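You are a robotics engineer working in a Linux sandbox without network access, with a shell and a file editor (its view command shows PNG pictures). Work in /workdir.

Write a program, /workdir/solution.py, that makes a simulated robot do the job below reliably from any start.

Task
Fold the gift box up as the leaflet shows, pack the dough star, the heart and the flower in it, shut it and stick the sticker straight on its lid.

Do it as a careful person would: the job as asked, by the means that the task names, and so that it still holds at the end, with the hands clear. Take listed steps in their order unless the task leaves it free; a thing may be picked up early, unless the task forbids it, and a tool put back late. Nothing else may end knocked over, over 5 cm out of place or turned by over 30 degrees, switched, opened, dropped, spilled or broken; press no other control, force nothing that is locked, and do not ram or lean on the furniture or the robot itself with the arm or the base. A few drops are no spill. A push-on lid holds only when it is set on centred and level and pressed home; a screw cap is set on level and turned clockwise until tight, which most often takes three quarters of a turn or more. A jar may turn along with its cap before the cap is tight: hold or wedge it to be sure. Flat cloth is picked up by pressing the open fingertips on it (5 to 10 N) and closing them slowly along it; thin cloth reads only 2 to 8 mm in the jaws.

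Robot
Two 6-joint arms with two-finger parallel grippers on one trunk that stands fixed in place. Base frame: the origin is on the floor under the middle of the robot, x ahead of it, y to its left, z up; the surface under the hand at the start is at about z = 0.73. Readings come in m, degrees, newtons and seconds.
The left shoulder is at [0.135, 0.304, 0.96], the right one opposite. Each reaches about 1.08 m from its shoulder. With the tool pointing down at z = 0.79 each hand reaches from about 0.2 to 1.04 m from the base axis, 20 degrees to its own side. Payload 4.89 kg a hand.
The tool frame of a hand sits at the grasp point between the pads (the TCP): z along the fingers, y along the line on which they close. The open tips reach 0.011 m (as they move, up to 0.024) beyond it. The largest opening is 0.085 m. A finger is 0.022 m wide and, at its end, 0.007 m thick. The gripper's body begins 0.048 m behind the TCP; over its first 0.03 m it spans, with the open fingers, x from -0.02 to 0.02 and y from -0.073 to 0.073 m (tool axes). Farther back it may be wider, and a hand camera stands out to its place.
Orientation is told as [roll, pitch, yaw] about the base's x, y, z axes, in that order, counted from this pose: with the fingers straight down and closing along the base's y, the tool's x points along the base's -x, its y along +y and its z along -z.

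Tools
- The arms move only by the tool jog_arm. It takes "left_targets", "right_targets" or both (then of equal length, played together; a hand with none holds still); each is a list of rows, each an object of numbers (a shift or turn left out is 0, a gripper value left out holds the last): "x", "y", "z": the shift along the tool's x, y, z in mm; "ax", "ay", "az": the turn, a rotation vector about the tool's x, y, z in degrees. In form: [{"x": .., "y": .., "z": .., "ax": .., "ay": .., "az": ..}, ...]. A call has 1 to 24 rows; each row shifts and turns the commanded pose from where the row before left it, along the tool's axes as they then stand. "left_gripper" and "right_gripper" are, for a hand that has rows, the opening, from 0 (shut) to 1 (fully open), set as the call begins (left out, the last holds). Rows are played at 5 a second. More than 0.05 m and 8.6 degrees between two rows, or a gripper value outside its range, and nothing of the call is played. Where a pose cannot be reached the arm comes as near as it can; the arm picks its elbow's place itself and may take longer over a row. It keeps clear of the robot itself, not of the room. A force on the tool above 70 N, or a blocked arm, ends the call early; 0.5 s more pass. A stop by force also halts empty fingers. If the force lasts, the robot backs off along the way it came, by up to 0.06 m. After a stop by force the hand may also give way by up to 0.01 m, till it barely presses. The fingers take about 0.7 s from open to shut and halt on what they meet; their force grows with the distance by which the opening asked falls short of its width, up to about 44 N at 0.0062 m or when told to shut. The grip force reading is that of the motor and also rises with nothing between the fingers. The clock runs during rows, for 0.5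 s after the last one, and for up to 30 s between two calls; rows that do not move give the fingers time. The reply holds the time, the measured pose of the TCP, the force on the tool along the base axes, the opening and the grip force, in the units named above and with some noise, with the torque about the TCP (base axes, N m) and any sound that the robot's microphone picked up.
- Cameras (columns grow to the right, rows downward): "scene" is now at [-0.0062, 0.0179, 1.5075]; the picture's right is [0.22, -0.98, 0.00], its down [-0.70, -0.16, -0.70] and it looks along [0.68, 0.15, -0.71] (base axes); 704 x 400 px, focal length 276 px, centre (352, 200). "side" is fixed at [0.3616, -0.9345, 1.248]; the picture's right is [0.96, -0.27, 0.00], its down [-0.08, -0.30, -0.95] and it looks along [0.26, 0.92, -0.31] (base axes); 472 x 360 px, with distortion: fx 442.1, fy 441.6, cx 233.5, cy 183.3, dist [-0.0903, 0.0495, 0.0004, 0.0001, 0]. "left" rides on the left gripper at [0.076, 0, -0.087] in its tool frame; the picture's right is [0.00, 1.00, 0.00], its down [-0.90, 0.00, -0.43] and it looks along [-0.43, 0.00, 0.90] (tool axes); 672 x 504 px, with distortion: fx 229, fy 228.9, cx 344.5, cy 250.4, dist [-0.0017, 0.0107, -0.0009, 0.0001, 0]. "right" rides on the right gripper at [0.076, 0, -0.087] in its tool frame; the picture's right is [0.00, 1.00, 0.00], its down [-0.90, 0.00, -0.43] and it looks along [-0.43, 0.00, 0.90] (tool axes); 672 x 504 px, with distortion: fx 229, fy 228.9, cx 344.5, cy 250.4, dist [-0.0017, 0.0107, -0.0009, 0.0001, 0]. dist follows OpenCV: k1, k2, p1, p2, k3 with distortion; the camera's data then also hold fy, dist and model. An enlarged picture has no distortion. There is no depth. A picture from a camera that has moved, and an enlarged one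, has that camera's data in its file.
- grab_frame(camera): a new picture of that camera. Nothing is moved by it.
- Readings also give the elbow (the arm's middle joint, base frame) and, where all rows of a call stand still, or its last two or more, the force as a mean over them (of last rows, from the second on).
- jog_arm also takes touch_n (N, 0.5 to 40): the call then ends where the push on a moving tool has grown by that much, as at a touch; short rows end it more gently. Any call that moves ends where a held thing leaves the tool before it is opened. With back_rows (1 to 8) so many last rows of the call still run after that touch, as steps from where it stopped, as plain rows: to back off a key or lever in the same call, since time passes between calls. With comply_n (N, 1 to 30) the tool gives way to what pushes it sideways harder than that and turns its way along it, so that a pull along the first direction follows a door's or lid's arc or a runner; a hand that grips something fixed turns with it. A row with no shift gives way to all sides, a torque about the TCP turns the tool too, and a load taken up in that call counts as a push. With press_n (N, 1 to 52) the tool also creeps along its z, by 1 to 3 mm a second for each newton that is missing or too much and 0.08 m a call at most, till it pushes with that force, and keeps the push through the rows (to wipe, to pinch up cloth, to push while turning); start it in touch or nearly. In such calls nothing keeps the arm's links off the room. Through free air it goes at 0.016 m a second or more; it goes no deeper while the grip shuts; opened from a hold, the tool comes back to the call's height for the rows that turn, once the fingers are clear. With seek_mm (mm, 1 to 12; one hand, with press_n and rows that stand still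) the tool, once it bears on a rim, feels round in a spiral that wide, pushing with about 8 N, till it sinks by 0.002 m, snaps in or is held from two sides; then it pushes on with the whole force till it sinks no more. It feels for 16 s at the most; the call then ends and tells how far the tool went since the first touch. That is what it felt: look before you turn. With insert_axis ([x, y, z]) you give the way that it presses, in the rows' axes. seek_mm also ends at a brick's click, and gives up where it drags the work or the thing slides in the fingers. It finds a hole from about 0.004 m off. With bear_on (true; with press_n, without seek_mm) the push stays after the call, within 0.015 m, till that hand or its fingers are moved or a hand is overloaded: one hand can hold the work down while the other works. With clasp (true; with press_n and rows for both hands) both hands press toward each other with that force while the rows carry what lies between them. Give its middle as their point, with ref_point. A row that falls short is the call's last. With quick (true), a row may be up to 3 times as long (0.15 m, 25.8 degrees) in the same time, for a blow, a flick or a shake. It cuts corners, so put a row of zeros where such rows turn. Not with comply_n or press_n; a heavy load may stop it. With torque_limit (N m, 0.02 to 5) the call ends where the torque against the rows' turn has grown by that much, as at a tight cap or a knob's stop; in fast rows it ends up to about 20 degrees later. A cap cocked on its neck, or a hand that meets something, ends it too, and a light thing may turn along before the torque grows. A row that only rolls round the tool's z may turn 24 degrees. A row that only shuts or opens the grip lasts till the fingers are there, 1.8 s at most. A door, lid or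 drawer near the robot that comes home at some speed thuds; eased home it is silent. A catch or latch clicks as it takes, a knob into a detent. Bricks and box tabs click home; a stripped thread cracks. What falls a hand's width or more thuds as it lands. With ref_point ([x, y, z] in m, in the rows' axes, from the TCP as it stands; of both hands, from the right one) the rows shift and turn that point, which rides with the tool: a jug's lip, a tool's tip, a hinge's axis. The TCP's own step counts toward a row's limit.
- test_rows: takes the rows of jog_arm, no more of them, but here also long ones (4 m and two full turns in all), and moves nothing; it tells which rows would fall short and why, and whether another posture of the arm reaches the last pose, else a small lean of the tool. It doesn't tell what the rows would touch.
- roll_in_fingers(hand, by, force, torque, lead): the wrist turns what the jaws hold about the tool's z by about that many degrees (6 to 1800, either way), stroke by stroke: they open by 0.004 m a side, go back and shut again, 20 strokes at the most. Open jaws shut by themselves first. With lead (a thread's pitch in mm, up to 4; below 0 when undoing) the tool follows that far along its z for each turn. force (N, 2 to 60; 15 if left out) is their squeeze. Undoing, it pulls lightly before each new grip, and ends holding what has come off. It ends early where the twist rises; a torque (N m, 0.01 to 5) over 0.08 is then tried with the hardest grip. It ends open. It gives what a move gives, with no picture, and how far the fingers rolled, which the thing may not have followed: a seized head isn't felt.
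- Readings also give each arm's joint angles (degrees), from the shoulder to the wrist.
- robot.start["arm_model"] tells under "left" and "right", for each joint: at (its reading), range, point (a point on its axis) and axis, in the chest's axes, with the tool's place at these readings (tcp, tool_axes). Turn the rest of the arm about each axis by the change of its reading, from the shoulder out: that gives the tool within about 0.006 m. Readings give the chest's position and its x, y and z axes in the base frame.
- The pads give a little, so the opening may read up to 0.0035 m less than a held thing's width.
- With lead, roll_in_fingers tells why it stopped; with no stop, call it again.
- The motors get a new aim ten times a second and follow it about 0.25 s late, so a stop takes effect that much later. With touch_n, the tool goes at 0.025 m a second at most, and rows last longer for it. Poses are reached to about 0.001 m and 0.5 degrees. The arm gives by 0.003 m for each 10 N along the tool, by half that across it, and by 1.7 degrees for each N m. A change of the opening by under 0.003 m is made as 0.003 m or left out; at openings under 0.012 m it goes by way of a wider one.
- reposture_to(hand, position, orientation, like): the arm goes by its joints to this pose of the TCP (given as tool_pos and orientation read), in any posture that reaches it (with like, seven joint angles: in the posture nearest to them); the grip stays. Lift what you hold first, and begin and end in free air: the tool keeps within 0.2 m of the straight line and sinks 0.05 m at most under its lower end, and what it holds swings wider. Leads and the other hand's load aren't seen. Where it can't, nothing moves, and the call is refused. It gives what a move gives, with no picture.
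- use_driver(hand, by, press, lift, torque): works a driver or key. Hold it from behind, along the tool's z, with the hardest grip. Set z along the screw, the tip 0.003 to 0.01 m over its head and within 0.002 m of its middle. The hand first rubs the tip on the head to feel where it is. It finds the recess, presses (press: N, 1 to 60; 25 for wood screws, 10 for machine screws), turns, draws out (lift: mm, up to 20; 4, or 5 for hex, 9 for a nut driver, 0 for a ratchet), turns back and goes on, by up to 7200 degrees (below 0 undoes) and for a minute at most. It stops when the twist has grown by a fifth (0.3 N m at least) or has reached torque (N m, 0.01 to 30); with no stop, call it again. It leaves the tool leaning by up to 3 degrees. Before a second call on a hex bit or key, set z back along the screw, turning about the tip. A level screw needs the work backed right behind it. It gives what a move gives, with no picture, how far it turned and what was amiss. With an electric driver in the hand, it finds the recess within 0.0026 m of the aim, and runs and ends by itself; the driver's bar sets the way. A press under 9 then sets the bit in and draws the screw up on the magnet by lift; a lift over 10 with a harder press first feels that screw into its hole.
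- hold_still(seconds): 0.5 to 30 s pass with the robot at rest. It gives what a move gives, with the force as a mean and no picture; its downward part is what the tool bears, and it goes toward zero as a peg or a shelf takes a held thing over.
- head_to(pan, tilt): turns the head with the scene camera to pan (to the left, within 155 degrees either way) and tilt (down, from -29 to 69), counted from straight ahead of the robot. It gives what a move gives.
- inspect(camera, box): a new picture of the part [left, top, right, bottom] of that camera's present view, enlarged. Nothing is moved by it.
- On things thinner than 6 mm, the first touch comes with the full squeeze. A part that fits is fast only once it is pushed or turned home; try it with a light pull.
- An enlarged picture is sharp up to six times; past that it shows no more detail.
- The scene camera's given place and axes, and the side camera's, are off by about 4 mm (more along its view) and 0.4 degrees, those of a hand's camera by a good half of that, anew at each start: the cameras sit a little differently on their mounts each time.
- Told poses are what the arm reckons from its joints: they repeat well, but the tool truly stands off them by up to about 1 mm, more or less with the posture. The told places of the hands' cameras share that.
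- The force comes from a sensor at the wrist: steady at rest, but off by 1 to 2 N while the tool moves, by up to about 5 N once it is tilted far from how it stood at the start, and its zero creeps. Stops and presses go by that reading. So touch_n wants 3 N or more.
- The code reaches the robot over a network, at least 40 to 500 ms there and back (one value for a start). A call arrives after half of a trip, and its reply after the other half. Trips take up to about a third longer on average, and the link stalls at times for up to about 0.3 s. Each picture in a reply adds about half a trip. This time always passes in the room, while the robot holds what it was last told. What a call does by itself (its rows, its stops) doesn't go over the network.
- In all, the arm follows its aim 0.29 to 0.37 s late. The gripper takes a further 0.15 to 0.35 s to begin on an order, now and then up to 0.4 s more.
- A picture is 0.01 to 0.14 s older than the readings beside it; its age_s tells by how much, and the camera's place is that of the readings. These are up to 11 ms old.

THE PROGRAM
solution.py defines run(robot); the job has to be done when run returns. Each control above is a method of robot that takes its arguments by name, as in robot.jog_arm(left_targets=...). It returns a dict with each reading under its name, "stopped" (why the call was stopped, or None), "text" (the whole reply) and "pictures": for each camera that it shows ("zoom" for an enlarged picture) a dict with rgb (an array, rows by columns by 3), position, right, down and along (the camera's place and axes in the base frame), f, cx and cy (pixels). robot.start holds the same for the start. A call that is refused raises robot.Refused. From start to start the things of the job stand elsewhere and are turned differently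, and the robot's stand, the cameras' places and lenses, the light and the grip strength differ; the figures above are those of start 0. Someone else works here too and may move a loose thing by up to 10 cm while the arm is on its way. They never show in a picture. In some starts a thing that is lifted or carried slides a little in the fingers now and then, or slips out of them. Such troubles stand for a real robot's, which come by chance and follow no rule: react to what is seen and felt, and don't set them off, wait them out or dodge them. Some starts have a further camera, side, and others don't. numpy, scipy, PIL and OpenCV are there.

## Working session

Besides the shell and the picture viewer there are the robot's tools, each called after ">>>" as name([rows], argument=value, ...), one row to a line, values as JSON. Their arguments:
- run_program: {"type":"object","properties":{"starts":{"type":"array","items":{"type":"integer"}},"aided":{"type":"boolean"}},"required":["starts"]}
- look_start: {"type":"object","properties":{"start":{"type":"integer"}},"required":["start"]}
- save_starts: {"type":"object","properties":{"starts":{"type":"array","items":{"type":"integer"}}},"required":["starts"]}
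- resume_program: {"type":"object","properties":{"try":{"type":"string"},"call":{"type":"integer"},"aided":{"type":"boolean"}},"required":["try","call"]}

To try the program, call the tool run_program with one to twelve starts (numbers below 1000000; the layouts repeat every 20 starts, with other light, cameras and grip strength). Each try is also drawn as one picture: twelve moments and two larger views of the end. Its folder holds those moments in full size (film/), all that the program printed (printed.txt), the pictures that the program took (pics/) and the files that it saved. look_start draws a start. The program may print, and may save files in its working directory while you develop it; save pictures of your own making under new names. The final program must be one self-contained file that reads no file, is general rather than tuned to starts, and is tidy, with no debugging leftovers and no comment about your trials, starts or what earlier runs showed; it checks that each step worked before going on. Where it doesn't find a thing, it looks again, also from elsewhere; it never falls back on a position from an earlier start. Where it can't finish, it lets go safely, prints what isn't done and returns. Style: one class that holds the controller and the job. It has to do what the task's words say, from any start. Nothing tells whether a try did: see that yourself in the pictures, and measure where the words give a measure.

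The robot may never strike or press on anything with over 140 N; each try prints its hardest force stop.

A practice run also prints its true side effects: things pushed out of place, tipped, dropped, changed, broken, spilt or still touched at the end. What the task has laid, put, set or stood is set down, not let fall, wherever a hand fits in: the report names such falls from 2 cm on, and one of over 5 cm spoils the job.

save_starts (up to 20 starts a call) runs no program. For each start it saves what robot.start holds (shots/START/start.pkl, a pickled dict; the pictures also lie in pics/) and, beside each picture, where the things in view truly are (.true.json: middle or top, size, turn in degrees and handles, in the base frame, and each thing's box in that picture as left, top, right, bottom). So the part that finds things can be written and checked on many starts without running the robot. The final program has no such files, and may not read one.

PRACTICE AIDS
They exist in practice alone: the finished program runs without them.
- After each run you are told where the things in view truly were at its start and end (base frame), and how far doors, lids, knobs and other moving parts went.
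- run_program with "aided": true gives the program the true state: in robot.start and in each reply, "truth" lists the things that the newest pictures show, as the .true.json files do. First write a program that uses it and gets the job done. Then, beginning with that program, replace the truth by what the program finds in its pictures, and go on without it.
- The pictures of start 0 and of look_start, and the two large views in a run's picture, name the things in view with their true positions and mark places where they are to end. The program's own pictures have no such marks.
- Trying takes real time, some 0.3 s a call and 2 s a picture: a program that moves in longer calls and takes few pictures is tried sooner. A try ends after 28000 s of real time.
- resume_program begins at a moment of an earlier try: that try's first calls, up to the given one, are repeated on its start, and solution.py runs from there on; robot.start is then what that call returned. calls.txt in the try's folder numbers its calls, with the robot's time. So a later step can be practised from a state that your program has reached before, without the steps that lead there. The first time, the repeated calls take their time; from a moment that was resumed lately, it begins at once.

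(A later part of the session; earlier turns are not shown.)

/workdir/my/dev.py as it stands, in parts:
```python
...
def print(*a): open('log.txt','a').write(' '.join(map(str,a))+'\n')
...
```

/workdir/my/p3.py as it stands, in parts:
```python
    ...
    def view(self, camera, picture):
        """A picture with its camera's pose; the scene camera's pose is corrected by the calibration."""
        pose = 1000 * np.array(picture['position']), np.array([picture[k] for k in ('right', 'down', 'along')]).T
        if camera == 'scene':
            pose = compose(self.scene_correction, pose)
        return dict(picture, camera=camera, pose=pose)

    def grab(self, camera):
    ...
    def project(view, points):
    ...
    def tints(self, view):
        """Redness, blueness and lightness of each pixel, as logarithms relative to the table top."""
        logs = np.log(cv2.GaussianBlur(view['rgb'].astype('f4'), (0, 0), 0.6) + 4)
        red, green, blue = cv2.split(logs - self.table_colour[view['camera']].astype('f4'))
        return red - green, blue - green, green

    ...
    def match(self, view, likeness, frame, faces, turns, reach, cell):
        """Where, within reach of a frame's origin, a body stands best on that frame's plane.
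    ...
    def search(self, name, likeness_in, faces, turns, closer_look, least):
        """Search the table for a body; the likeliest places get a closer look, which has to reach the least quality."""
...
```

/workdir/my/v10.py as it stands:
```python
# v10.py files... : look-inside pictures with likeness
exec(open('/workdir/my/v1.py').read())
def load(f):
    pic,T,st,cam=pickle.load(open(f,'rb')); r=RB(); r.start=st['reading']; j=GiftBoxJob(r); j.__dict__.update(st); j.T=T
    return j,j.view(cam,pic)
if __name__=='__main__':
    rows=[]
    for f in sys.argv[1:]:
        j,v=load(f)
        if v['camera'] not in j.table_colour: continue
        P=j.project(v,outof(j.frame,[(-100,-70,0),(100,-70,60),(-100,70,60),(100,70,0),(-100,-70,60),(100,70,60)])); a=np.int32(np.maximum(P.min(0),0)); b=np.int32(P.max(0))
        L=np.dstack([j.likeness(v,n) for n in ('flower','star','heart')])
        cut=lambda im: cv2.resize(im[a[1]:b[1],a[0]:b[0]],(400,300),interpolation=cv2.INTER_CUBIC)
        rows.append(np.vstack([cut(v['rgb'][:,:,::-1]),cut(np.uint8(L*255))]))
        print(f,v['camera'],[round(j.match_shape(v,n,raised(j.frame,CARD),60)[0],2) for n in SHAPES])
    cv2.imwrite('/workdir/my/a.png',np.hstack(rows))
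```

View /workdir/my/a.png

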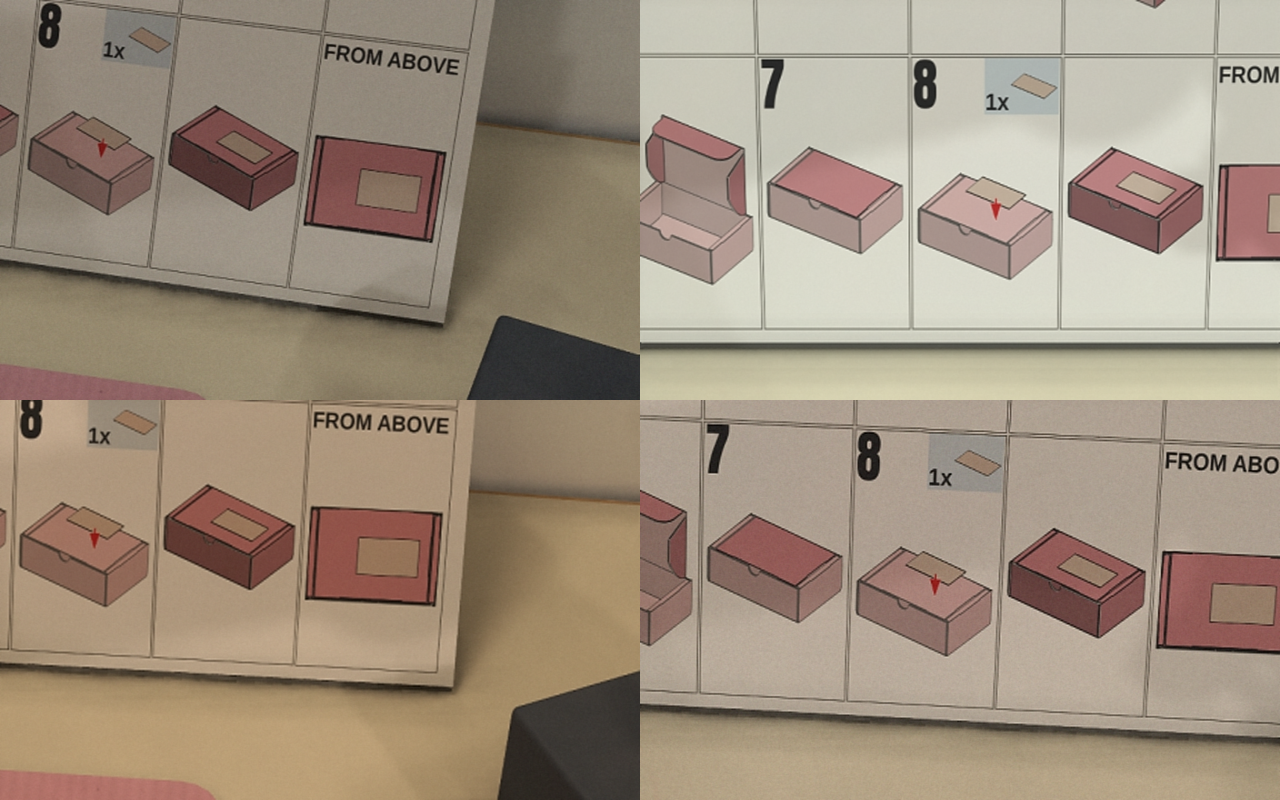

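>>> run_program(starts=[0,3,4,5,6,7], aided=true)

```text
start 0: the program ran to its end; ended at 874 s after 364 calls; force stops 0; side effects: none; picture: runs/053_start0/film.png
truly, at the start (base frame, m): gift box middle [0.629, 0.135, 0.731], turned -76.0 degrees; dough star middle [0.602, 0.493, 0.739], turned 108.0 degrees; gift box inside top [0.633, 0.136, 0.733], turned -76.0 degrees; heart middle [0.852, 0.459, 0.739], turned 79.0 degrees; flower middle [0.61, 0.393, 0.739], turned -91.0 degrees; sticker middle [0.746, -0.132, 0.805], turned -103.0 degrees; gift box right front ear middle [0.575, 0.009, 0.731], turned to -0.0 degrees (shut 90.0, open 0.0); leg piece middle [0.629, 0.599, 0.735], turned 25.0 degrees; dough bead middle [0.63, 0.7, 0.748], turned 90.0 degrees; gift box right outer wall middle [0.657, 0.023, 0.731], turned to -0.0 degrees (shut 90.0, open 0.0); gift box front wall middle [0.548, 0.115, 0.731], turned to 0.0 degrees (shut 90.0, open 0.0); gift box right wall top middle [0.665, -0.007, 0.731], turned to 0.0 degrees (shut 90.0, open 0.0); dough bead middle [0.71, 0.585, 0.748], turned 90.0 degrees; gift box right inner wall middle [0.672, -0.037, 0.731], turned to 0.0 degrees (shut 90.0, open 0.0); gift box right back ear middle [0.736, 0.049, 0.731], turned to 0.0 degrees (shut 90.0, open 0.0); dough bead middle [0.62, 0.79, 0.748], turned 90.0 degrees
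truly, at the end (base frame, m): gift box middle [0.598, 0.108, 0.731], turned -87.0 degrees; dough star middle [0.624, 0.16, 0.742], turned -18.0 degrees; gift box inside top [0.602, 0.108, 0.733], turned -87.0 degrees; heart middle [0.582, 0.116, 0.742], turned 90.0 degrees; flower middle [0.623, 0.092, 0.742], turned -118.0 degrees; sticker middle [0.601, 0.089, 0.786], turned -87.0 degrees; gift box right wall top middle [0.602, 0.023, 0.787], turned to 84.9 degrees (shut 90.0, open 0.0); gift box left wall top middle [0.594, 0.193, 0.787], turned to 83.7 degrees (shut 90.0, open 0.0); gift box right outer wall middle [0.602, 0.019, 0.759], turned to 89.5 degrees (shut 90.0, open 0.0); gift box right front ear middle [0.57, 0.021, 0.758], turned to 89.5 degrees (shut 90.0, open 0.0); gift box left outer wall middle [0.594, 0.196, 0.759], turned to 89.5 degrees (shut 90.0, open 0.0); gift box left front ear middle [0.562, 0.191, 0.758], turned to 89.5 degrees (shut 90.0, open 0.0); gift box right inner wall middle [0.602, 0.026, 0.76], turned to 94.3 degrees (shut 90.0, open 0.0); gift box right lid wing middle [0.602, 0.03, 0.764], turned to 88.9 degrees (shut 90.0, open 0.0); gift box left inner wall middle [0.594, 0.189, 0.76], turned to 95.5 degrees (shut 90.0, open 0.0); gift box left lid wing middle [0.595, 0.185, 0.764], turned to 88.9 degrees (shut 90.0, open 0.0)
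truly, parts that move: gift box right front ear turns from 90 (shut) to 0 (open) degrees: -0 at the start, -6.2 to 166 on the way, 89.5 at the end; gift box right outer wall turns from 90 (shut) to 0 (open) degrees: -0 at the start, -0.2 to 90.5 on the way, 89.5 at the end; gift box front wall turns from 90 (shut) to 0 (open) degrees: 0 at the start, 0 to 137.7 on the way, 89.5 at the end; gift box right wall top turns from 90 (shut) to 0 (open) degrees: 0 at the start, -0.1 to 99.2 on the way, 84.9 at the end; gift box right inner wall turns from 90 (shut) to 0 (open) degrees: 0 at the start, 0 to 110.5 on the way, 94.3 at the end; gift box right back ear turns from 90 (shut) to 0 (open) degrees: 0 at the start, -23.3 to 157.8 on the way, 89.5 at the end; gift box left inner wall turns from 90 (shut) to 0 (open) degrees: 0 at the start, 0 to 110.2 on the way, 95.5 at the end; gift box left wall top turns from 90 (shut) to 0 (open) degrees: 0 at the start, -0.2 to 92.9 on the way, 83.7 at the end

start 3: the program ran to its end; ended at 679 s after 305 calls; force stops 0; side effects: none; picture: runs/053_start3/film.png
truly, at the start (base frame, m): gift box middle [0.649, 0.024, 0.731], turned -80.0 degrees; dough star middle [0.665, 0.351, 0.739], turned -47.0 degrees; gift box inside top [0.653, 0.024, 0.733], turned -80.0 degrees; heart middle [0.76, 0.276, 0.739], turned -90.0 degrees; flower middle [0.918, 0.359, 0.739], turned -170.0 degrees; sticker middle [0.847, -0.273, 0.805], turned -109.0 degrees; gift box right front ear middle [0.585, -0.098, 0.731], turned to -0.0 degrees (shut 90.0, open 0.0); gift box front wall middle [0.566, 0.01, 0.731], turned to 0.0 degrees (shut 90.0, open 0.0); gift box right outer wall middle [0.668, -0.091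, 0.731], turned to -0.0 degrees (shut 90.0, open 0.0); gift box right wall top middle [0.673, -0.121, 0.731], turned to 0.0 degrees (shut 90.0, open 0.0); gift box right inner wall middle [0.678, -0.151, 0.731], turned to 0.0 degrees (shut 90.0, open 0.0); leg piece middle [0.629, 0.499, 0.735], turned 25.0 degrees; gift box right back ear middle [0.748, -0.071, 0.731], turned to 0.0 degrees (shut 90.0, open 0.0); dough bead middle [0.71, 0.485, 0.748], turned 90.0 degrees; gift box left front ear middle [0.549, 0.118, 0.731], turned to -0.0 degrees (shut 90.0, open 0.0); gift box back wall middle [0.732, 0.038, 0.731], turned to -0.0 degrees (shut 90.0, open 0.0)
truly, at the end (base frame, m): gift box middle [0.576, 0.028, 0.731], turned -91.0 degrees; dough star middle [0.601, 0.077, 0.742], turned -86.0 degrees; gift box inside top [0.58, 0.028, 0.733], turned -91.0 degrees; heart middle [0.552, 0.037, 0.742], turned -92.0 degrees; flower middle [0.597, 0.009, 0.742], turned 177.0 degrees; sticker middle [0.847, -0.273, 0.805], turned -109.0 degrees; dough bead middle [0.63, 0.6, 0.748], turned 90.0 degrees; yellow two-by-three brick middle [0.629, -0.547, 0.742], turned 90.0 degrees; black round brick middle [0.618, -0.489, 0.742], turned 90.0 degrees; dough bead middle [0.62, 0.69, 0.748], turned 90.0 degrees; leg piece middle [0.629, 0.499, 0.735], turned 25.0 degrees; black round brick middle [0.617, -0.437, 0.742], turned -92.0 degrees; white two-by-two brick middle [0.693, -0.541, 0.742], turned 90.0 degrees; yellow two-by-four brick middle [0.693, -0.465, 0.742], turned -92.0 degrees; dough bead middle [0.71, 0.485, 0.748], turned 90.0 degrees; leg piece middle [0.629, 0.792, 0.735], turned -20.0 degrees
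truly, parts that move: gift box right front ear turns from 90 (shut) to 0 (open) degrees: -0 at the start, -1 to 164.4 on the way, 89.5 at the end; gift box front wall turns from 90 (shut) to 0 (open) degrees: 0 at the start, 0 to 134.8 on the way, 89.5 at the end; gift box right outer wall turns from 90 (shut) to 0 (open) degrees: -0 at the start, -0.2 to 90.5 on the way, 89.5 at the end; gift box right wall top turns from 90 (shut) to 0 (open) degrees: 0 at the start, -0.2 to 99.2 on the way, 83.7 at the end; gift box right inner wall turns from 90 (shut) to 0 (open) degrees: 0 at the start, 0 to 107.7 on the way, 95.5 at the end; gift box right back ear turns from 90 (shut) to 0 (open) degrees: 0 at the start, -24 to 160.4 on the way, 89.5 at the end; gift box left front ear turns from 90 (shut) to 0 (open) degrees: -0 at the start, -1 to 166.2 on the way, 89.5 at the end; gift box back wall turns from 90 (shut) to 0 (open) degrees: -0 at the start, -0 to 146.3 on the way, 90.9 at the end

start 4: the program ran to its end; ended at 702 s after 295 calls; force stops 0; side effects: none; picture: runs/053_start4/film.png
truly, at the start (base frame, m): gift box middle [0.559, 0.153, 0.731], turned -125.0 degrees; dough star middle [0.643, 0.407, 0.739], turned -177.0 degrees; gift box inside top [0.562, 0.151, 0.733], turned -125.0 degrees; heart middle [0.771, 0.218, 0.739], turned -115.0 degrees; flower middle [0.498, 0.378, 0.739], turned -39.0 degrees; sticker middle [0.662, -0.3, 0.805], turned -98.0 degrees; dough bead middle [0.53, 0.6, 0.748], turned 90.0 degrees; gift box right lid wing middle [0.639, -0.023, 0.731], turned to 0.0 degrees (shut 90.0, open 0.0); dough bead middle [0.61, 0.485, 0.748], turned 90.0 degrees; leg piece middle [0.529, 0.499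, 0.735], turned 25.0 degrees; gift box right back ear middle [0.563, 0.016, 0.731], turned to 0.0 degrees (shut 90.0, open 0.0); dough bead middle [0.52, 0.69, 0.748], turned 90.0 degrees; tail knob middle [0.71, 0.485, 0.747], turned -90.0 degrees; gift box lid middle [0.695, 0.057, 0.731], turned to -0.0 degrees (shut 90.0, open 0.0); gift box tuck flap middle [0.759, 0.011, 0.731], turned to -0.0 degrees (shut 90.0, open 0.0); gift box back wall middle [0.628, 0.104, 0.731], turned to -0.0 degrees (shut 90.0, open 0.0)
truly, at the end (base frame, m): gift box middle [0.483, 0.102, 0.731], turned -92.0 degrees; dough star middle [0.51, 0.143, 0.742], turned -161.0 degrees; gift box inside top [0.487, 0.102, 0.733], turned -92.0 degrees; heart middle [0.461, 0.105, 0.742], turned -93.0 degrees; flower middle [0.509, 0.081, 0.742], turned -60.0 degrees; sticker middle [0.484, 0.08, 0.786], turned -91.0 degrees; gift box left wall top middle [0.486, 0.187, 0.787], turned to 83.1 degrees (shut 90.0, open 0.0); gift box right wall top middle [0.48, 0.017, 0.787], turned to 81.8 degrees (shut 90.0, open 0.0); gift box left outer wall middle [0.486, 0.19, 0.759], turned to 89.5 degrees (shut 90.0, open 0.0); gift box left front ear middle [0.454, 0.188, 0.758], turned to 89.5 degrees (shut 90.0, open 0.0); gift box right outer wall middle [0.48, 0.013, 0.759], turned to 89.5 degrees (shut 90.0, open 0.0); gift box right front ear middle [0.449, 0.018, 0.758], turned to 89.5 degrees (shut 90.0, open 0.0); leg piece middle [0.529, 0.499, 0.735], turned 25.0 degrees; gift box left inner wall middle [0.486, 0.183, 0.76], turned to 96.1 degrees (shut 90.0, open 0.0); gift box left lid wing middle [0.486, 0.179, 0.764], turned to 88.9 degrees (shut 90.0, open 0.0); gift box right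 inner wall middle [0.481, 0.02, 0.76], turned to 97.4 degrees (shut 90.0, open 0.0)
truly, parts that move: gift box right lid wing turns from 90 (shut) to 0 (open) degrees: 0 at the start, 0 to 159.8 on the way, 88.9 at the end; gift box right back ear turns from 90 (shut) to 0 (open) degrees: 0 at the start, -27.4 to 158.1 on the way, 89.5 at the end; gift box lid turns from 90 (shut) to 0 (open) degrees: -0 at the start, -3.5 to 91.5 on the way, 91.5 at the end; gift box tuck flap turns from 90 (shut) to 0 (open) degrees: -0 at the start, -0 to 120.4 on the way, 88 at the end; gift box back wall turns from 90 (shut) to 0 (open) degrees: -0 at the start, -0 to 147.4 on the way, 90.9 at the end; gift box right inner wall turns from 90 (shut) to 0 (open) degrees: 0 at the start, 0 to 107.4 on the way, 97.4 at the end; gift box left inner wall turns from 90 (shut) to 0 (open) degrees: 0 at the start, 0 to 109.2 on the way, 96.1 at the end; gift box right wall top turns from 90 (shut) to 0 (open) degrees: 0 at the start, -0.2 to 99.2 on the way, 81.8 at the end

start 5: the program ran to its end; ended at 691 s after 288 calls; force stops 0; side effects: none; picture: runs/053_start5/film.png
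truly, at the start (base frame, m): gift box middle [0.457, 0.064, 0.731], turned -92.0 degrees; dough star middle [0.463, 0.375, 0.739], turned -78.0 degrees; gift box inside top [0.461, 0.064, 0.733], turned -92.0 degrees; heart middle [0.582, 0.286, 0.739], turned 91.0 degrees; flower middle [0.731, 0.275, 0.739], turned -64.0 degrees; sticker middle [0.618, -0.226, 0.805], turned -92.0 degrees; sticker feeder middle [0.678, -0.227, 0.767], turned -92.0 degrees; tail knob middle [0.66, 0.485, 0.747], turned -90.0 degrees; dough bead middle [0.56, 0.485, 0.748], turned 90.0 degrees; gift box right lid wing middle [0.622, -0.037, 0.731], turned to 0.0 degrees (shut 90.0, open 0.0); gift box right back ear middle [0.536, -0.047, 0.731], turned to 0.0 degrees (shut 90.0, open 0.0); leg piece middle [0.479, 0.499, 0.735], turned 25.0 degrees; gift box right inner wall middle [0.452, -0.113, 0.731], turned to 0.0 degrees (shut 90.0, open 0.0); gift box right wall top middle [0.453, -0.082, 0.731], turned to 0.0 degrees (shut 90.0, open 0.0); gift box lid middle [0.623, 0.06, 0.731], turned to -0.0 degrees (shut 90.0, open 0.0); gift box right outer wall middle [0.454, -0.052, 0.731], turned to -0.0 degrees (shut 90.0, open 0.0)
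truly, at the end (base frame, m): gift box middle [0.438, 0.059, 0.731], turned -92.0 degrees; dough star middle [0.464, 0.106, 0.742], turned -82.0 degrees; gift box inside top [0.442, 0.059, 0.733], turned -92.0 degrees; heart middle [0.419, 0.067, 0.742], turned 90.0 degrees; flower middle [0.46, 0.038, 0.742], turned -62.0 degrees; sticker middle [0.442, 0.039, 0.786], turned -92.0 degrees; gift box left wall top middle [0.442, 0.144, 0.787], turned to 83.4 degrees (shut 90.0, open 0.0); gift box right wall top middle [0.434, -0.026, 0.787], turned to 84.2 degrees (shut 90.0, open 0.0); gift box left outer wall middle [0.442, 0.148, 0.759], turned to 89.5 degrees (shut 90.0, open 0.0); gift box right front ear middle [0.402, -0.025, 0.758], turned to 89.5 degrees (shut 90.0, open 0.0); gift box right outer wall middle [0.434, -0.029, 0.759], turned to 89.5 degrees (shut 90.0, open 0.0); gift box left front ear middle [0.41, 0.146, 0.758], turned to 89.5 degrees (shut 90.0, open 0.0); gift box left inner wall middle [0.441, 0.14, 0.76], turned to 95.8 degrees (shut 90.0, open 0.0); gift box left lid wing middle [0.442, 0.136, 0.764], turned to 88.9 degrees (shut 90.0, open 0.0); gift box right inner wall middle [0.434, -0.022, 0.76], turned to 95.0 degrees (shut 90.0, open 0.0); gift box right lid wing middle [0.435, -0.018, 0.764], turned to 88.9 degrees (shut 90.0, open 0.0)
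truly, parts that move: gift box right lid wing turns from 90 (shut) to 0 (open) degrees: 0 at the start, 0 to 155.1 on the way, 88.9 at the end; gift box right back ear turns from 90 (shut) to 0 (open) degrees: 0 at the start, -27.8 to 161.8 on the way, 89.5 at the end; gift box right inner wall turns from 90 (shut) to 0 (open) degrees: 0 at the start, 0 to 108.4 on the way, 95 at the end; gift box right wall top turns from 90 (shut) to 0 (open) degrees: 0 at the start, -0.2 to 99 on the way, 84.2 at the end; gift box lid turns from 90 (shut) to 0 (open) degrees: -0 at the start, -3.7 to 91.5 on the way, 91.5 at the end; gift box right outer wall turns from 90 (shut) to 0 (open) degrees: -0 at the start, -0.2 to 90.5 on the way, 89.5 at the end; gift box left inner wall turns from 90 (shut) to 0 (open) degrees: 0 at the start, 0 to 109.5 on the way, 95.8 at the end; gift box left wall top turns from 90 (shut) to 0 (open) degrees: 0 at the start, -0.1 to 98.6 on the way, 83.4 at the end

start 6: the program ran to its end; ended at 633 s after 287 calls; force stops 0; side effects: none; picture: runs/053_start6/film.png
truly, at the start (base frame, m): gift box middle [0.647, 0.108, 0.731], turned -88.0 degrees; dough star middle [0.707, 0.415, 0.739], turned -74.0 degrees; gift box inside top [0.651, 0.108, 0.733], turned -88.0 degrees; heart middle [0.941, 0.302, 0.739], turned 13.0 degrees; flower middle [0.788, 0.349, 0.739], turned 74.0 degrees; sticker middle [0.783, -0.228, 0.805], turned -83.0 degrees; gift box left inner wall middle [0.641, 0.285, 0.731], turned to 0.0 degrees (shut 90.0, open 0.0); gift box right inner wall middle [0.653, -0.069, 0.731], turned to 0.0 degrees (shut 90.0, open 0.0); gift box left wall top middle [0.642, 0.255, 0.731], turned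 to 0.0 degrees (shut 90.0, open 0.0); gift box right front ear middle [0.568, -0.005, 0.731], turned to -0.0 degrees (shut 90.0, open 0.0); gift box right wall top middle [0.652, -0.039, 0.731], turned to 0.0 degrees (shut 90.0, open 0.0); gift box left outer wall middle [0.643, 0.224, 0.731], turned to -0.0 degrees (shut 90.0, open 0.0); gift box right outer wall middle [0.651, -0.008, 0.731], turned to -0.0 degrees (shut 90.0, open 0.0); gift box left front ear middle [0.56, 0.215, 0.731], turned to -0.0 degrees (shut 90.0, open 0.0); leg piece middle [0.679, 0.549, 0.735], turned 25.0 degrees; gift box left back ear middle [0.726, 0.221, 0.731], turned to 0.0 degrees (shut 90.0, open 0.0)
truly, at the end (base frame, m): gift box middle [0.633, 0.092, 0.731], turned -94.0 degrees; dough star middle [0.66, 0.138, 0.742], turned -88.0 degrees; gift box inside top [0.637, 0.092, 0.733], turned -94.0 degrees; heart middle [0.614, 0.101, 0.742], turned 84.0 degrees; flower middle [0.651, 0.072, 0.742], turned 56.0 degrees; sticker middle [0.629, 0.075, 0.786], turned -93.0 degrees; gift box right wall top middle [0.627, 0.007, 0.787], turned to 81.7 degrees (shut 90.0, open 0.0); gift box left wall top middle [0.638, 0.177, 0.787], turned to 81.6 degrees (shut 90.0, open 0.0); gift box right outer wall middle [0.627, 0.004, 0.759], turned to 89.5 degrees (shut 90.0, open 0.0); gift box right front ear middle [0.595, 0.009, 0.758], turned to 89.5 degrees (shut 90.0, open 0.0); gift box left outer wall middle [0.639, 0.18, 0.759], turned to 89.5 degrees (shut 90.0, open 0.0); gift box left front ear middle [0.606, 0.179, 0.758], turned to 89.5 degrees (shut 90.0, open 0.0); gift box right inner wall middle [0.627, 0.011, 0.76], turned to 97.4 degrees (shut 90.0, open 0.0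); gift box right lid wing middle [0.628, 0.015, 0.764], turned to 88.9 degrees (shut 90.0, open 0.0); gift box left inner wall middle [0.638, 0.173, 0.76], turned to 97.6 degrees (shut 90.0, open 0.0); gift box left lid wing middle [0.638, 0.169, 0.764], turned to 88.9 degrees (shut 90.0, open 0.0)
truly, parts that move: gift box left inner wall turns from 90 (shut) to 0 (open) degrees: 0 at the start, 0 to 109.2 on the way, 97.6 at the end; gift box right inner wall turns from 90 (shut) to 0 (open) degrees: 0 at the start, 0 to 108 on the way, 97.4 at the end; gift box left wall top turns from 90 (shut) to 0 (open) degrees: 0 at the start, -0.1 to 98.9 on the way, 81.6 at the end; gift box right front ear turns from 90 (shut) to 0 (open) degrees: -0 at the start, -2.2 to 161.8 on the way, 89.5 at the end; gift box right wall top turns from 90 (shut) to 0 (open) degrees: 0 at the start, -0.2 to 99.2 on the way, 81.7 at the end; gift box left outer wall turns from 90 (shut) to 0 (open) degrees: -0 at the start, -0 to 90.5 on the way, 89.5 at the end; gift box right outer wall turns from 90 (shut) to 0 (open) degrees: -0 at the start, -0.2 to 90.5 on the way, 89.5 at the end; gift box left front ear turns from 90 (shut) to 0 (open) degrees: -0 at the start, -2.2 to 163.8 on the way, 89.5 at the end

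start 7: the program ran to its end; ended at 438 s after 168 calls; force stops 0; side effects: home box front is still touched; picture: runs/053_start7/film.png
truly, at the start (base frame, m): gift box middle [0.681, 0.041, 0.731], turned -98.0 degrees; dough star middle [0.819, 0.344, 0.739], turned -135.0 degrees; gift box inside top [0.685, 0.04, 0.733], turned -98.0 degrees; heart middle [0.912, 0.335, 0.739], turned 67.0 degrees; flower middle [0.868, 0.193, 0.739], turned 107.0 degrees; sticker middle [0.702, -0.306, 0.805], turned -99.0 degrees; gift box left inner wall middle [0.707, 0.216, 0.731], turned to 0.0 degrees (shut 90.0, open 0.0); leg piece middle [0.679, 0.499, 0.735], turned 25.0 degrees; gift box left front ear middle [0.615, 0.161, 0.731], turned to -0.0 degrees (shut 90.0, open 0.0); gift box right wall top middle [0.66, -0.105, 0.731], turned to 0.0 degrees (shut 90.0, open 0.0); gift box right inner wall middle [0.656, -0.135, 0.731], turned to 0.0 degrees (shut 90.0, open 0.0); gift box right outer wall middle [0.665, -0.074, 0.731], turned to -0.0 degrees (shut 90.0, open 0.0); gift box right front ear middle [0.584, -0.056, 0.731], turned to -0.0 degrees (shut 90.0, open 0.0); gift box left wall top middle [0.702, 0.186, 0.731], turned to 0.0 degrees (shut 90.0, open 0.0); dough bead middle [0.76, 0.485, 0.748], turned 90.0 degrees; gift box left outer wall middle [0.698, 0.155, 0.731], turned to -0.0 degrees (shut 90.0, open 0.0)
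truly, at the end (base frame, m): gift box middle [0.648, 0.023, 0.732], turned -90.0 degrees; dough star middle [0.819, 0.344, 0.739], turned -135.0 degrees; gift box inside top [0.652, 0.023, 0.733], turned -90.0 degrees; heart middle [0.912, 0.335, 0.739], turned 67.0 degrees; flower middle [0.868, 0.193, 0.739], turned 107.0 degrees; sticker middle [0.702, -0.306, 0.805], turned -99.0 degrees; gift box front wall middle [0.591, 0.023, 0.759], turned to 89.8 degrees (shut 90.0, open 0.0); gift box right front ear middle [0.616, -0.062, 0.758], turned to 91.5 degrees (shut 90.0, open 0.0); gift box right back ear middle [0.682, -0.061, 0.76], turned to 91.9 degrees (shut 90.0, open 0.0); gift box right outer wall middle [0.648, -0.093, 0.732], turned to 0.6 degrees (shut 90.0, open 0.0); gift box back wall middle [0.707, 0.023, 0.759], turned to 84.3 degrees (shut 90.0, open 0.0); gift box left front ear middle [0.616, 0.108, 0.758], turned to 88.8 degrees (shut 90.0, open 0.0); gift box right wall top middle [0.648, -0.124, 0.732], turned to 0.8 degrees (shut 90.0, open 0.0); gift box lid middle [0.716, 0.023, 0.841], turned to -0.8 degrees (shut 90.0, open 0.0); gift box right inner wall middle [0.648, -0.155, 0.733], turned to 0.1 degrees (shut 90.0, open 0.0); gift box left back ear middle [0.682, 0.108, 0.76], turned to 88.6 degrees (shut 90.0, open 0.0)
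truly, parts that move: gift box left inner wall turns from 90 (shut) to 0 (open) degrees: 0 at the start, 0 to 118.2 on the way, 25.9 at the end; gift box left front ear turns from 90 (shut) to 0 (open) degrees: -0 at the start, -7.6 to 161.3 on the way, 88.8 at the end; gift box right wall top turns from 90 (shut) to 0 (open) degrees: 0 at the start, -0.1 to 2.1 on the way, 0.8 at the end; gift box right inner wall turns from 90 (shut) to 0 (open) degrees: 0 at the start, 0 to 0.1 on the way, 0.1 at the end; gift box right outer wall turns from 90 (shut) to 0 (open) degrees: -0 at the start, -0.2 to 1.2 on the way, 0.6 at the end; gift box right front ear turns from 90 (shut) to 0 (open) degrees: -0 at the start, -7.6 to 164.3 on the way, 91.5 at the end; gift box left wall top turns from 90 (shut) to 0 (open) degrees: 0 at the start, -0.2 to 118 on the way, 56.2 at the end; gift box left outer wall turns from 90 (shut) to 0 (open) degrees: -0 at the start, -0.7 to 90.5 on the way, 12.6 at the end
```

```bash
cd /workdir; cat > my/s <<'E'
#!/usr/bin/env python3
# s [run]: notable lines of the logs
import sys,glob,re,os
os.chdir('/workdir/runs'); n=int(sys.argv[1]) if len(sys.argv)>1 else int(sorted(os.listdir('.'))[-1][:3])
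for d in sorted(glob.glob(f'{n:03d}_*'),key=lambda d:int(d.split('start')[1])):
    print('==',d); step=''; looks=0
    if not os.path.exists(d+'/log.txt'): print(open(d+'/printed.txt').read()[-900:]); continue
    for l in open(d+'/log.txt'):
        l=l.rstrip()
        if l.startswith('['): step=l.split(']')[0]+']'; looks=0; continue
        m=re.search(r'look q(\S+) mv\((\S+),(\S+),(\S+)\) (?:err\((\S+),(\S+),(\S+)\))?',l); show=False
        if m:
            q,x,y,t,a,b,c=[float(v or 0) for v in m.groups()]
            show=step not in('[0]','[1]') and (q<0.58 or max(abs(x),abs(y))>8 or abs(t)>4 or max(abs(a),abs(b))>4.5 or abs(c)>1.5)
            show|=any(abs(float(e)-float(t))>9 and float(t)>30 for e,t in re.findall(r' (-?\d+)/(-?\d+)',l))
            if step in('[2]','[3]','[4]','[5]','[6]','[8]','[9]','[11]','[12]','[13]'):
                looks+=1; show|=looks>1
        elif l.startswith('   #'):
            F=max([abs(float(v)) for f in re.findall(r'F\(([^)]*)\)',l) for v in f.split(',')])
            show=F>52 or 'short' in l or ('stopped' in l and 'left the tool' not in l) or 'thud' in l
        elif re.match(r'  (scene|left|right) ',l):
            q=float(re.search(r' q(\S+)',l).group(1)); show='sticker' in l and q<0.68 or ('sticker' not in l and 0.55<q<0.78)
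        else: show=not l.startswith(('  grip','  force','  shut? True'))
        if show: print(step,l.strip()[:170])
E
chmod +x my/s; my/s
```

```text
== 053_start0
[13] look q0.67 mv(-2.9,2.5,2.4) err(3.9,-3.7,-2.2) Rwin 93/159 | lid=-4 Rwin=159
[14] look q0.60 mv(-2.2,1.4,-1.1) err(4.1,-2.4,0.8) Lwin 95/157 | Lwin=157
[15] Letting go to look again: the star has slipped out of the fingers.
[15] Letting go to look again: the star has slipped out of the fingers.
[15] Letting go to look again: the star has slipped out of the fingers.
[16] scene heart q0.68 (541.5,130.4,0.0)y174 true heart(-334.4,272.3,9.0)y166t0
[19] left sticker q0.59 (14.0,6.5,90.7)y0.0 rel(-4.0,-1.2) true sticker(15.9,6.6,91.0)y1t42 [0.805, 0.837]
[19] end #364 t=873 err(1.5,0.7,0.1)
== 053_start3
[13] look q0.64 mv(-0.4,-0.3,1.0) err(1.9,-1.2,-0.8) Rwin 92/158 | lid=-3 Rwin=158
[14] look q0.51 mv(-1.5,-1.5,-1.6) err(4.0,-0.3,1.7) Lwin 107/157 | Lwin=157
[19] right sticker q0.59 (272.0,264.1,75.0)y-19.0 rel(-24.0,-24.0) true sticker(300.6,276.5,75.0)y-18t0 [0.805, 0.806]
[19] Letting go to look again: the sticker is no longer where it was.
[19] scene sticker q0.43 (34.4,-22.0,57.0)y-0.0 rel(16.4,-24.0) true sticker(299.9,276.7,75.0)y-18t0 [0.805, 0.806]
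[19] right sticker q0.59 (270.8,263.9,75.0)y-19.0 rel(-24.0,-24.0) true sticker(299.9,276.7,75.0)y-18t0 [0.805, 0.806]
[19] Letting go to look again: the sticker is no longer where it was.
[19] scene sticker q0.43 (34.4,-22.0,57.0)y-0.0 rel(16.4,-24.0) true sticker(299.8,276.7,75.0)y-18t0 [0.805, 0.806]
[19] right sticker q0.59 (270.8,263.9,75.0)y-19.0 rel(-24.0,-24.0) true sticker(299.8,276.7,75.0)y-18t0 [0.805, 0.806]
[19] Letting go to look again: the sticker is no longer where it was.
[19] scene sticker q0.43 (34.4,-14.0,57.0)y-0.0 rel(16.4,-16.0) true sticker(299.7,276.8,75.0)y-18t0 [0.805, 0.806]
[19] right sticker q0.59 (270.9,263.9,75.0)y-19.0 rel(-24.0,-24.0) true sticker(299.7,276.8,75.0)y-18t0 [0.805, 0.806]
[19] Letting go to look again: the sticker is no longer where it was.
[19] scene sticker q0.43 (34.4,-22.0,57.0)y0.0 rel(16.4,-24.0) true sticker(299.9,276.8,75.0)y-18t0 [0.805, 0.806]
[19] FAILED 4 attempts did not do it
[19] end #305 t=679 err(1.8,2.7,-0.4)
== 053_start4
[13] look q0.60 mv(0.3,-0.7,0.3) err(-1.3,-2.3,-0.7) Rwin 95/160 | lid=-4 Rwin=160
[14] look q0.70 mv(-0.3,0.1,-1.3) err(0.3,-1.2,1.8) Lwin 93/157 | Lwin=157
[19] left sticker q0.59 (16.0,8.0,89.4)y0.0 rel(-2.0,0.8) true sticker(18.9,8.6,87.0)y-0t42 [0.801, 0.833]
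[19] scene sticker q0.67 (21.2,2.0,57.0)y-0.0 rel(3.2,0.0) true sticker(20.4,2.7,56.0)y1t3 [0.785, 0.787]
[19] end #295 t=702 err(-1.5,1.0,-0.2)
== 053_start5
[13] look q0.73 mv(-1.8,1.2,1.6) err(0.8,-0.9,-1.6) Rwin 91/155 | lid=-3 Rwin=155
[14] look q0.69 mv(1.0,0.2,-2.0) err(-0.3,-1.5,1.7) Lwin 93/158 | Lwin=158
[19] left sticker q0.59 (14.0,3.4,93.3)y0.0 rel(-4.0,-5.2) true sticker(16.1,7.2,89.0)y1t43 [0.803, 0.835]
[19] scene sticker q0.67 (20.4,4.8,57.0)y0.0 rel(2.4,2.8) true sticker(19.9,6.1,56.0)y1t2 [0.785, 0.787]
[19] end #288 t=690 err(0.1,1.2,0.5)
== 053_start6
[13] look q0.72 mv(-1.1,0.6,1.5) err(1.3,-1.9,-1.5) Rwin 90/158 | lid=-3 Rwin=158
[14] look q0.55 mv(-1.9,1.0,-1.0) err(3.2,-1.1,1.3) Lwin 113/156 | Lwin=156
[17] left star q0.77 (-44.8,23.0,3.0)y-12 true star(-45.8,23.9,12.0)y7t0
[19] left sticker q0.55 (18.8,8.0,89.4)y0.0 rel(0.8,0.8) true sticker(17.7,7.8,90.0)y0t42 [0.804, 0.836]
[19] end #287 t=633 err(-0.4,1.9,-0.0)
== 053_start7
[9] #89 right_back_wall:915 L(-61.3,139.5,220.9) F(-0.2,0.8,-0.3) o0.0 left hand out of reach, approached as far as the arm can: row 8 (row 8: joint 3 at its end (1 is at the
[9] look q0.68 mv(-0.9,1.3,-0.4) err(1.6,-1.2,0.7) Lwal 52/89 | back=82 Lwal=89 Lrim=58 Llin=69
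[9] #109 right_back_wall:915 L(-46.5,128.8,222.0) F(-0.1,0.5,0.0) o0.0 left hand out of reach, approached as far as the arm can: row 8 (row 8: joint 3 at its end (1 is at the
[9] look q0.76 mv(0.2,-0.6,0.3) err(1.4,-0.6,0.4) Lwal 13/1 | back=85 Lwal=1 Lrim=100 Llin=72
[9] look q0.75 mv(0.2,-0.1,-0.0) err(1.2,-0.5,0.4) Lwal 8/11 | Lwal=11 Lrim=58 Llin=28
[9] look q0.71 mv(-0.3,0.2,-0.1) err(1.5,-0.7,0.6) Lwal 7/13 |
[9] FAILED 4 attempts did not do it
[9] end #168 t=437 err(1.5,-0.7,0.6)
```

```bash
cd /workdir; sed -n '/^\[6\]/,$p' runs/053_start7/log.txt | head -16 | cut -c1-260; sed -n '/^\[15\]/,/^\[16\]/p' runs/053_start0/log.txt | grep -v look | cut -c1-150; sed -n '/^\[19\]/,$p' runs/053_start3/log.txt | head -3 | cut -c1-150; ls runs/053_start3/p*stic* | head -4
```

```text
[6] fold the right ears #62 t=177 err(0.8,-0.7,0.0)
  look q0.82 mv(-0.1,-1.2,-0.2) err(0.9,-0.5,0.3) Rfe 92/92 Rbe 94/92 | front=90 back=78 Lbe=-12 Rfe=92 Rbe=92
[7] fold the left ears #72 t=212 err(0.9,-0.5,0.3)
  look q0.83 mv(-0.1,-0.1,0.0) err(1.0,-0.4,0.2)  | front=81
  look q0.81 mv(0.4,-1.8,-0.0) err(0.6,0.4,0.3) Lfe 92/90 Lbe 92/91 | front=90 Lfe=90 Lbe=91
[8] start the left crease #85 t=252 err(0.6,0.4,0.3)
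  look q0.81 mv(-0.1,0.3,-0.1) err(0.7,0.1,0.4) Lwal 20/0 | 
[9] fold the left side #88 t=262 err(0.7,0.1,0.4)
   #89 right_back_wall:915 L(-61.3,139.5,220.9) F(-0.2,0.8,-0.3) o0.0 left hand out of reach, approached as far as the arm can: row 8 (row 8: joint 3 at its end (1 is at the shoulder); short by 0.02 m and 1.0 degrees) 
  look q0.68 mv(-0.9,1.3,-0.4) err(1.6,-1.2,0.7) Lwal 52/89 | back=82 Lwal=89 Lrim=58 Llin=69
   #109 right_back_wall:915 L(-46.5,128.8,222.0) F(-0.1,0.5,0.0) o0.0 left hand out of reach, approached as far as the arm can: row 8 (row 8: joint 3 at its end (1 is at the shoulder); short by 0.005 m and 0.0 degrees) 
  look q0.76 mv(0.2,-0.6,0.3) err(1.4,-0.6,0.4) Lwal 13/1 | back=85 Lwal=1 Lrim=100 Llin=72
  look q0.75 mv(0.2,-0.1,-0.0) err(1.2,-0.5,0.4) Lwal 8/11 | Lwal=11 Lrim=58 Llin=28
  look q0.71 mv(-0.3,0.2,-0.1) err(1.5,-0.7,0.6) Lwal 7/13 | 
FAILED 4 attempts did not do it
end #168 t=437 err(1.5,-0.7,0.6)
[15] pack the star #164 t=460 err(4.1,-2.4,0.8)
  scene star q0.93 (-380.8,24.9,0.0)y32 true star(-381.3,24.1,9.0)y-165t0
  grip (0, np.float64(24.0), array([-14,  20]))
  left star q0.94 (-379.6,25.6,0.0)y32 true star(-381.2,24.0,9.0)y-165t0
  left star q0.92 (-379.8,24.6,0.0)y32 true star(-381.2,24.0,9.0)y-165t0
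   #179 pick_up:1100 L(-382.7,23.7,8.5) F(-1.2,-0.8,0.1) o46.0 stopped in row 5 (left hand): the held thing left the tool; the commanded pose is now t
  force 1.0 o45.6
  force 0.0 o45.6
  scene star q0.93 (-379.8,24.3,0.0)y24 true star(-380.2,24.1,9.0)y-175t0
  grip (0, np.float64(24.0), array([-14,  20]))
  left star q0.92 (-378.6,25.0,0.0)y24 true star(-380.2,24.3,9.0)y-175t0
  left star q0.91 (-379.0,24.1,0.0)y24 true star(-380.2,24.3,9.0)y-175t0
  force 1.5 o45.2
   #202 pack:1140 L(-371.2,21.1,52.3) F(-1.4,-0.9,0.2) o44.8 stopped in row 3 (left hand): the held thing left the tool; the commanded pose is now the
  force 0.1 o44.8
  scene star q0.93 (-380.8,19.0,0.0)y62 true star(-382.4,19.2,9.0)y151t0
  grip (288, np.float64(24.0), array([-14,  20]))
  left star q0.92 (-380.5,19.7,0.0)y62 true star(-382.4,19.3,9.0)y151t0
  left star q0.91 (-381.1,18.6,0.0)y62 true star(-382.4,19.3,9.0)y151t0
  force 1.4 o44.8
   #224 pack:1140 L(-286.7,7.1,52.4) F(-1.5,-0.8,-0.6) o44.4 stopped in row 5 (left hand): the held thing left the tool; the commanded pose is now the
  force 0.0 o44.4
  scene star q0.91 (-374.7,9.9,0.0)y16 true star(-377.8,11.1,9.0)y106t0
  grip (0, np.float64(24.0), array([-14,  20]))
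  left star q0.91 (-374.3,10.8,0.0)y16 true star(-377.8,11.1,9.0)y106t0
  left star q0.91 (-374.1,10.2,0.0)y16 true star(-377.8,11.1,9.0)y106t0
  force 3.0 o43.6
  force 3.1 o43.2
  left star q0.83 (-10.0,23.3,3.0)y-4 true star(-12.6,23.7,12.0)y87t0
  left star q0.86 (-44.7,29.4,3.0)y-20 true star(-48.3,30.5,12.0)y70t0
[16] pack the heart #261 t=635 err(2.4,2.9,1.1)
[19] stick the sticker on #261 t=608 err(2.2,2.6,-0.5)
  scene sticker q0.82 (302.5,279.0,75.0)y-19.0 rel(-38.0,-26.0) true sticker(300.6,276.5,75.0)y-18t0 [0.805, 0.806]
  right sticker q0.59 (272.0,264.1,75.0)y-19.0 rel(-24.0,-24.0) true sticker(300.6,276.5,75.0)y-18t0 [0.805, 0.806]
runs/053_start3/p057_sticsticon.pkl
runs/053_start3/p058_sticsticon.pkl
runs/053_start3/p059_sticsticon.pkl
runs/053_start3/p060_sticsticon.pkl
```

```bash
cd /workdir; cat > my/v11.py <<'E'
# v11.py files : picture and whiteness
import sys; A=sys.argv[1:]; __name__='x'; exec(open('/workdir/my/v10.py').read())
rows=[]
for f in A:
    j,v=load(f); c=1000*np.array(j.T['sticker']['centre']); P=j.project(v,c[None])[0]; k=int(110*v['f']/np.linalg.norm(c-v['pose'][0]))
    red,blue,light=j.tints(v); w=np.minimum(np.exp(light+np.maximum(red-0.45,0)),2)
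    cut=lambda im: cv2.resize(cv2.getRectSubPix(im,(2*k,int(1.5*k)),tuple(map(float,P))),(320,240),interpolation=cv2.INTER_CUBIC)
    rows.append(np.vstack([cut(np.ascontiguousarray(v['rgb'][:,:,::-1])),cut(np.uint8(np.dstack([w]*3)*127))])); print(f,v['camera'],np.exp(j.table_colour[v['camera']]))
cv2.imwrite('/workdir/my/a.png',np.hstack(rows))
E
python my/v11.py runs/053_start3/p060* $(python - <<'E'
import pickle,glob
for s in (0,4,6):
  print([f for f in sorted(glob.glob(f'/workdir/runs/053_start{s}/p*stic*.pkl')) if pickle.load(open(f,'rb'))[3]==('left' if s==6 else 'right')][0])
E
)
```

```text
runs/053_start3/p060_sticsticon.pkl scene [182. 164. 136.]Traceback (most recent call last):
  File "/workdir/my/v11.py", line 6, in <module>
    red,blue,light=j.tints(v); w=np.minimum(np.exp(light+np.maximum(red-0.45,0)),2)
                   ~~~~~~~^^^
  File "<string>", line 364, in tints
KeyError: 'right'
```

View /workdir/my/a.png

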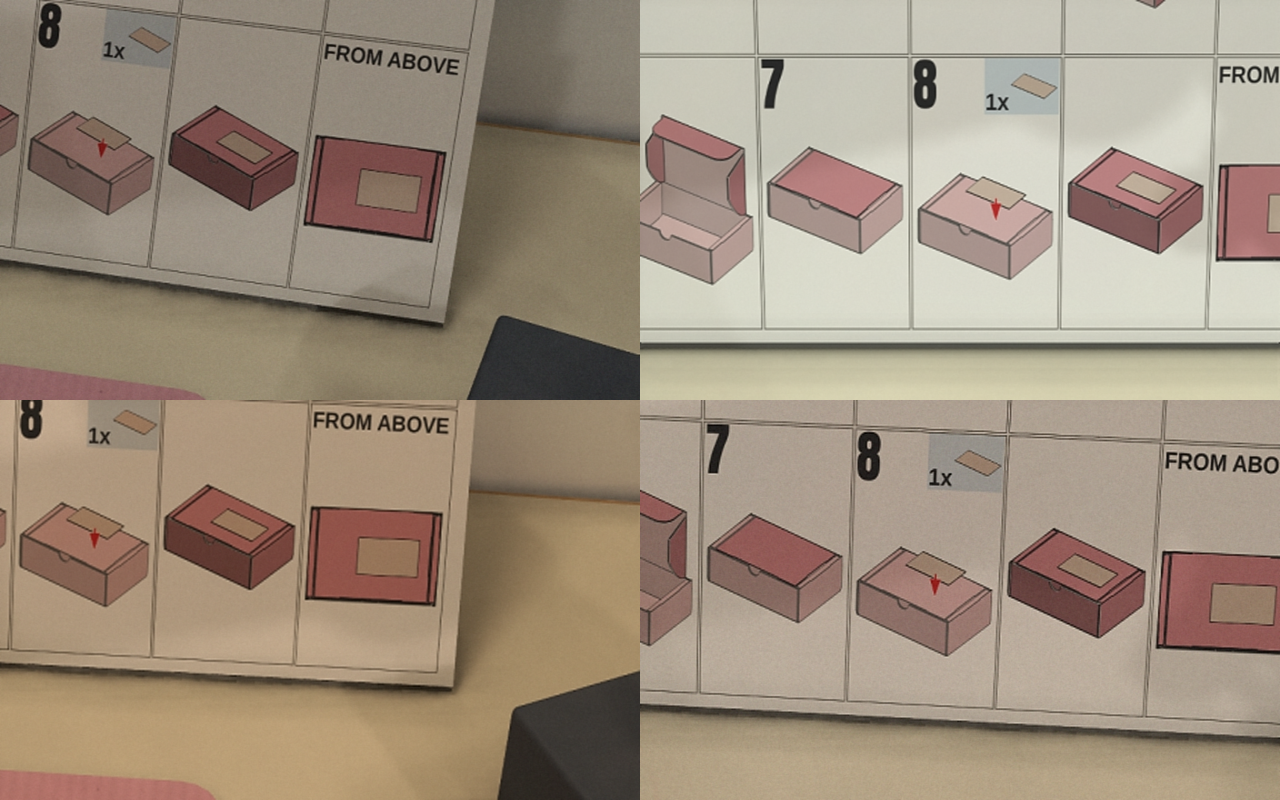

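```bash
cd /workdir; python - <<'E'
s=open('my/v10.py').read().replace("    return j,j.view(cam,pic)","    j.call=lambda *a,**k:{'pictures':{cam:pic}}\n    return j,j.grab(cam)")
open('my/v10.py','w').write(s)
E
python my/v11.py $(python - <<'E'
import pickle,glob
for s in (3,0,4,6):
  print([f for f in sorted(glob.glob(f'/workdir/runs/053_start{s}/p*stic*.pkl')) if pickle.load(open(f,'rb'))[3]==('left' if s==6 else 'right')][0])
E
)
```

```text
/workdir/runs/053_start3/p059_sticsticon.pkl right [4. 4. 4.]
/workdir/runs/053_start0/p084_sticsticon.pkl right [165.  148.5 122. ]
/workdir/runs/053_start4/p059_sticsticon.pkl right [187. 165. 134.]
/workdir/runs/053_start6/p059_sticsticon.pkl left [192. 176. 145.]
```

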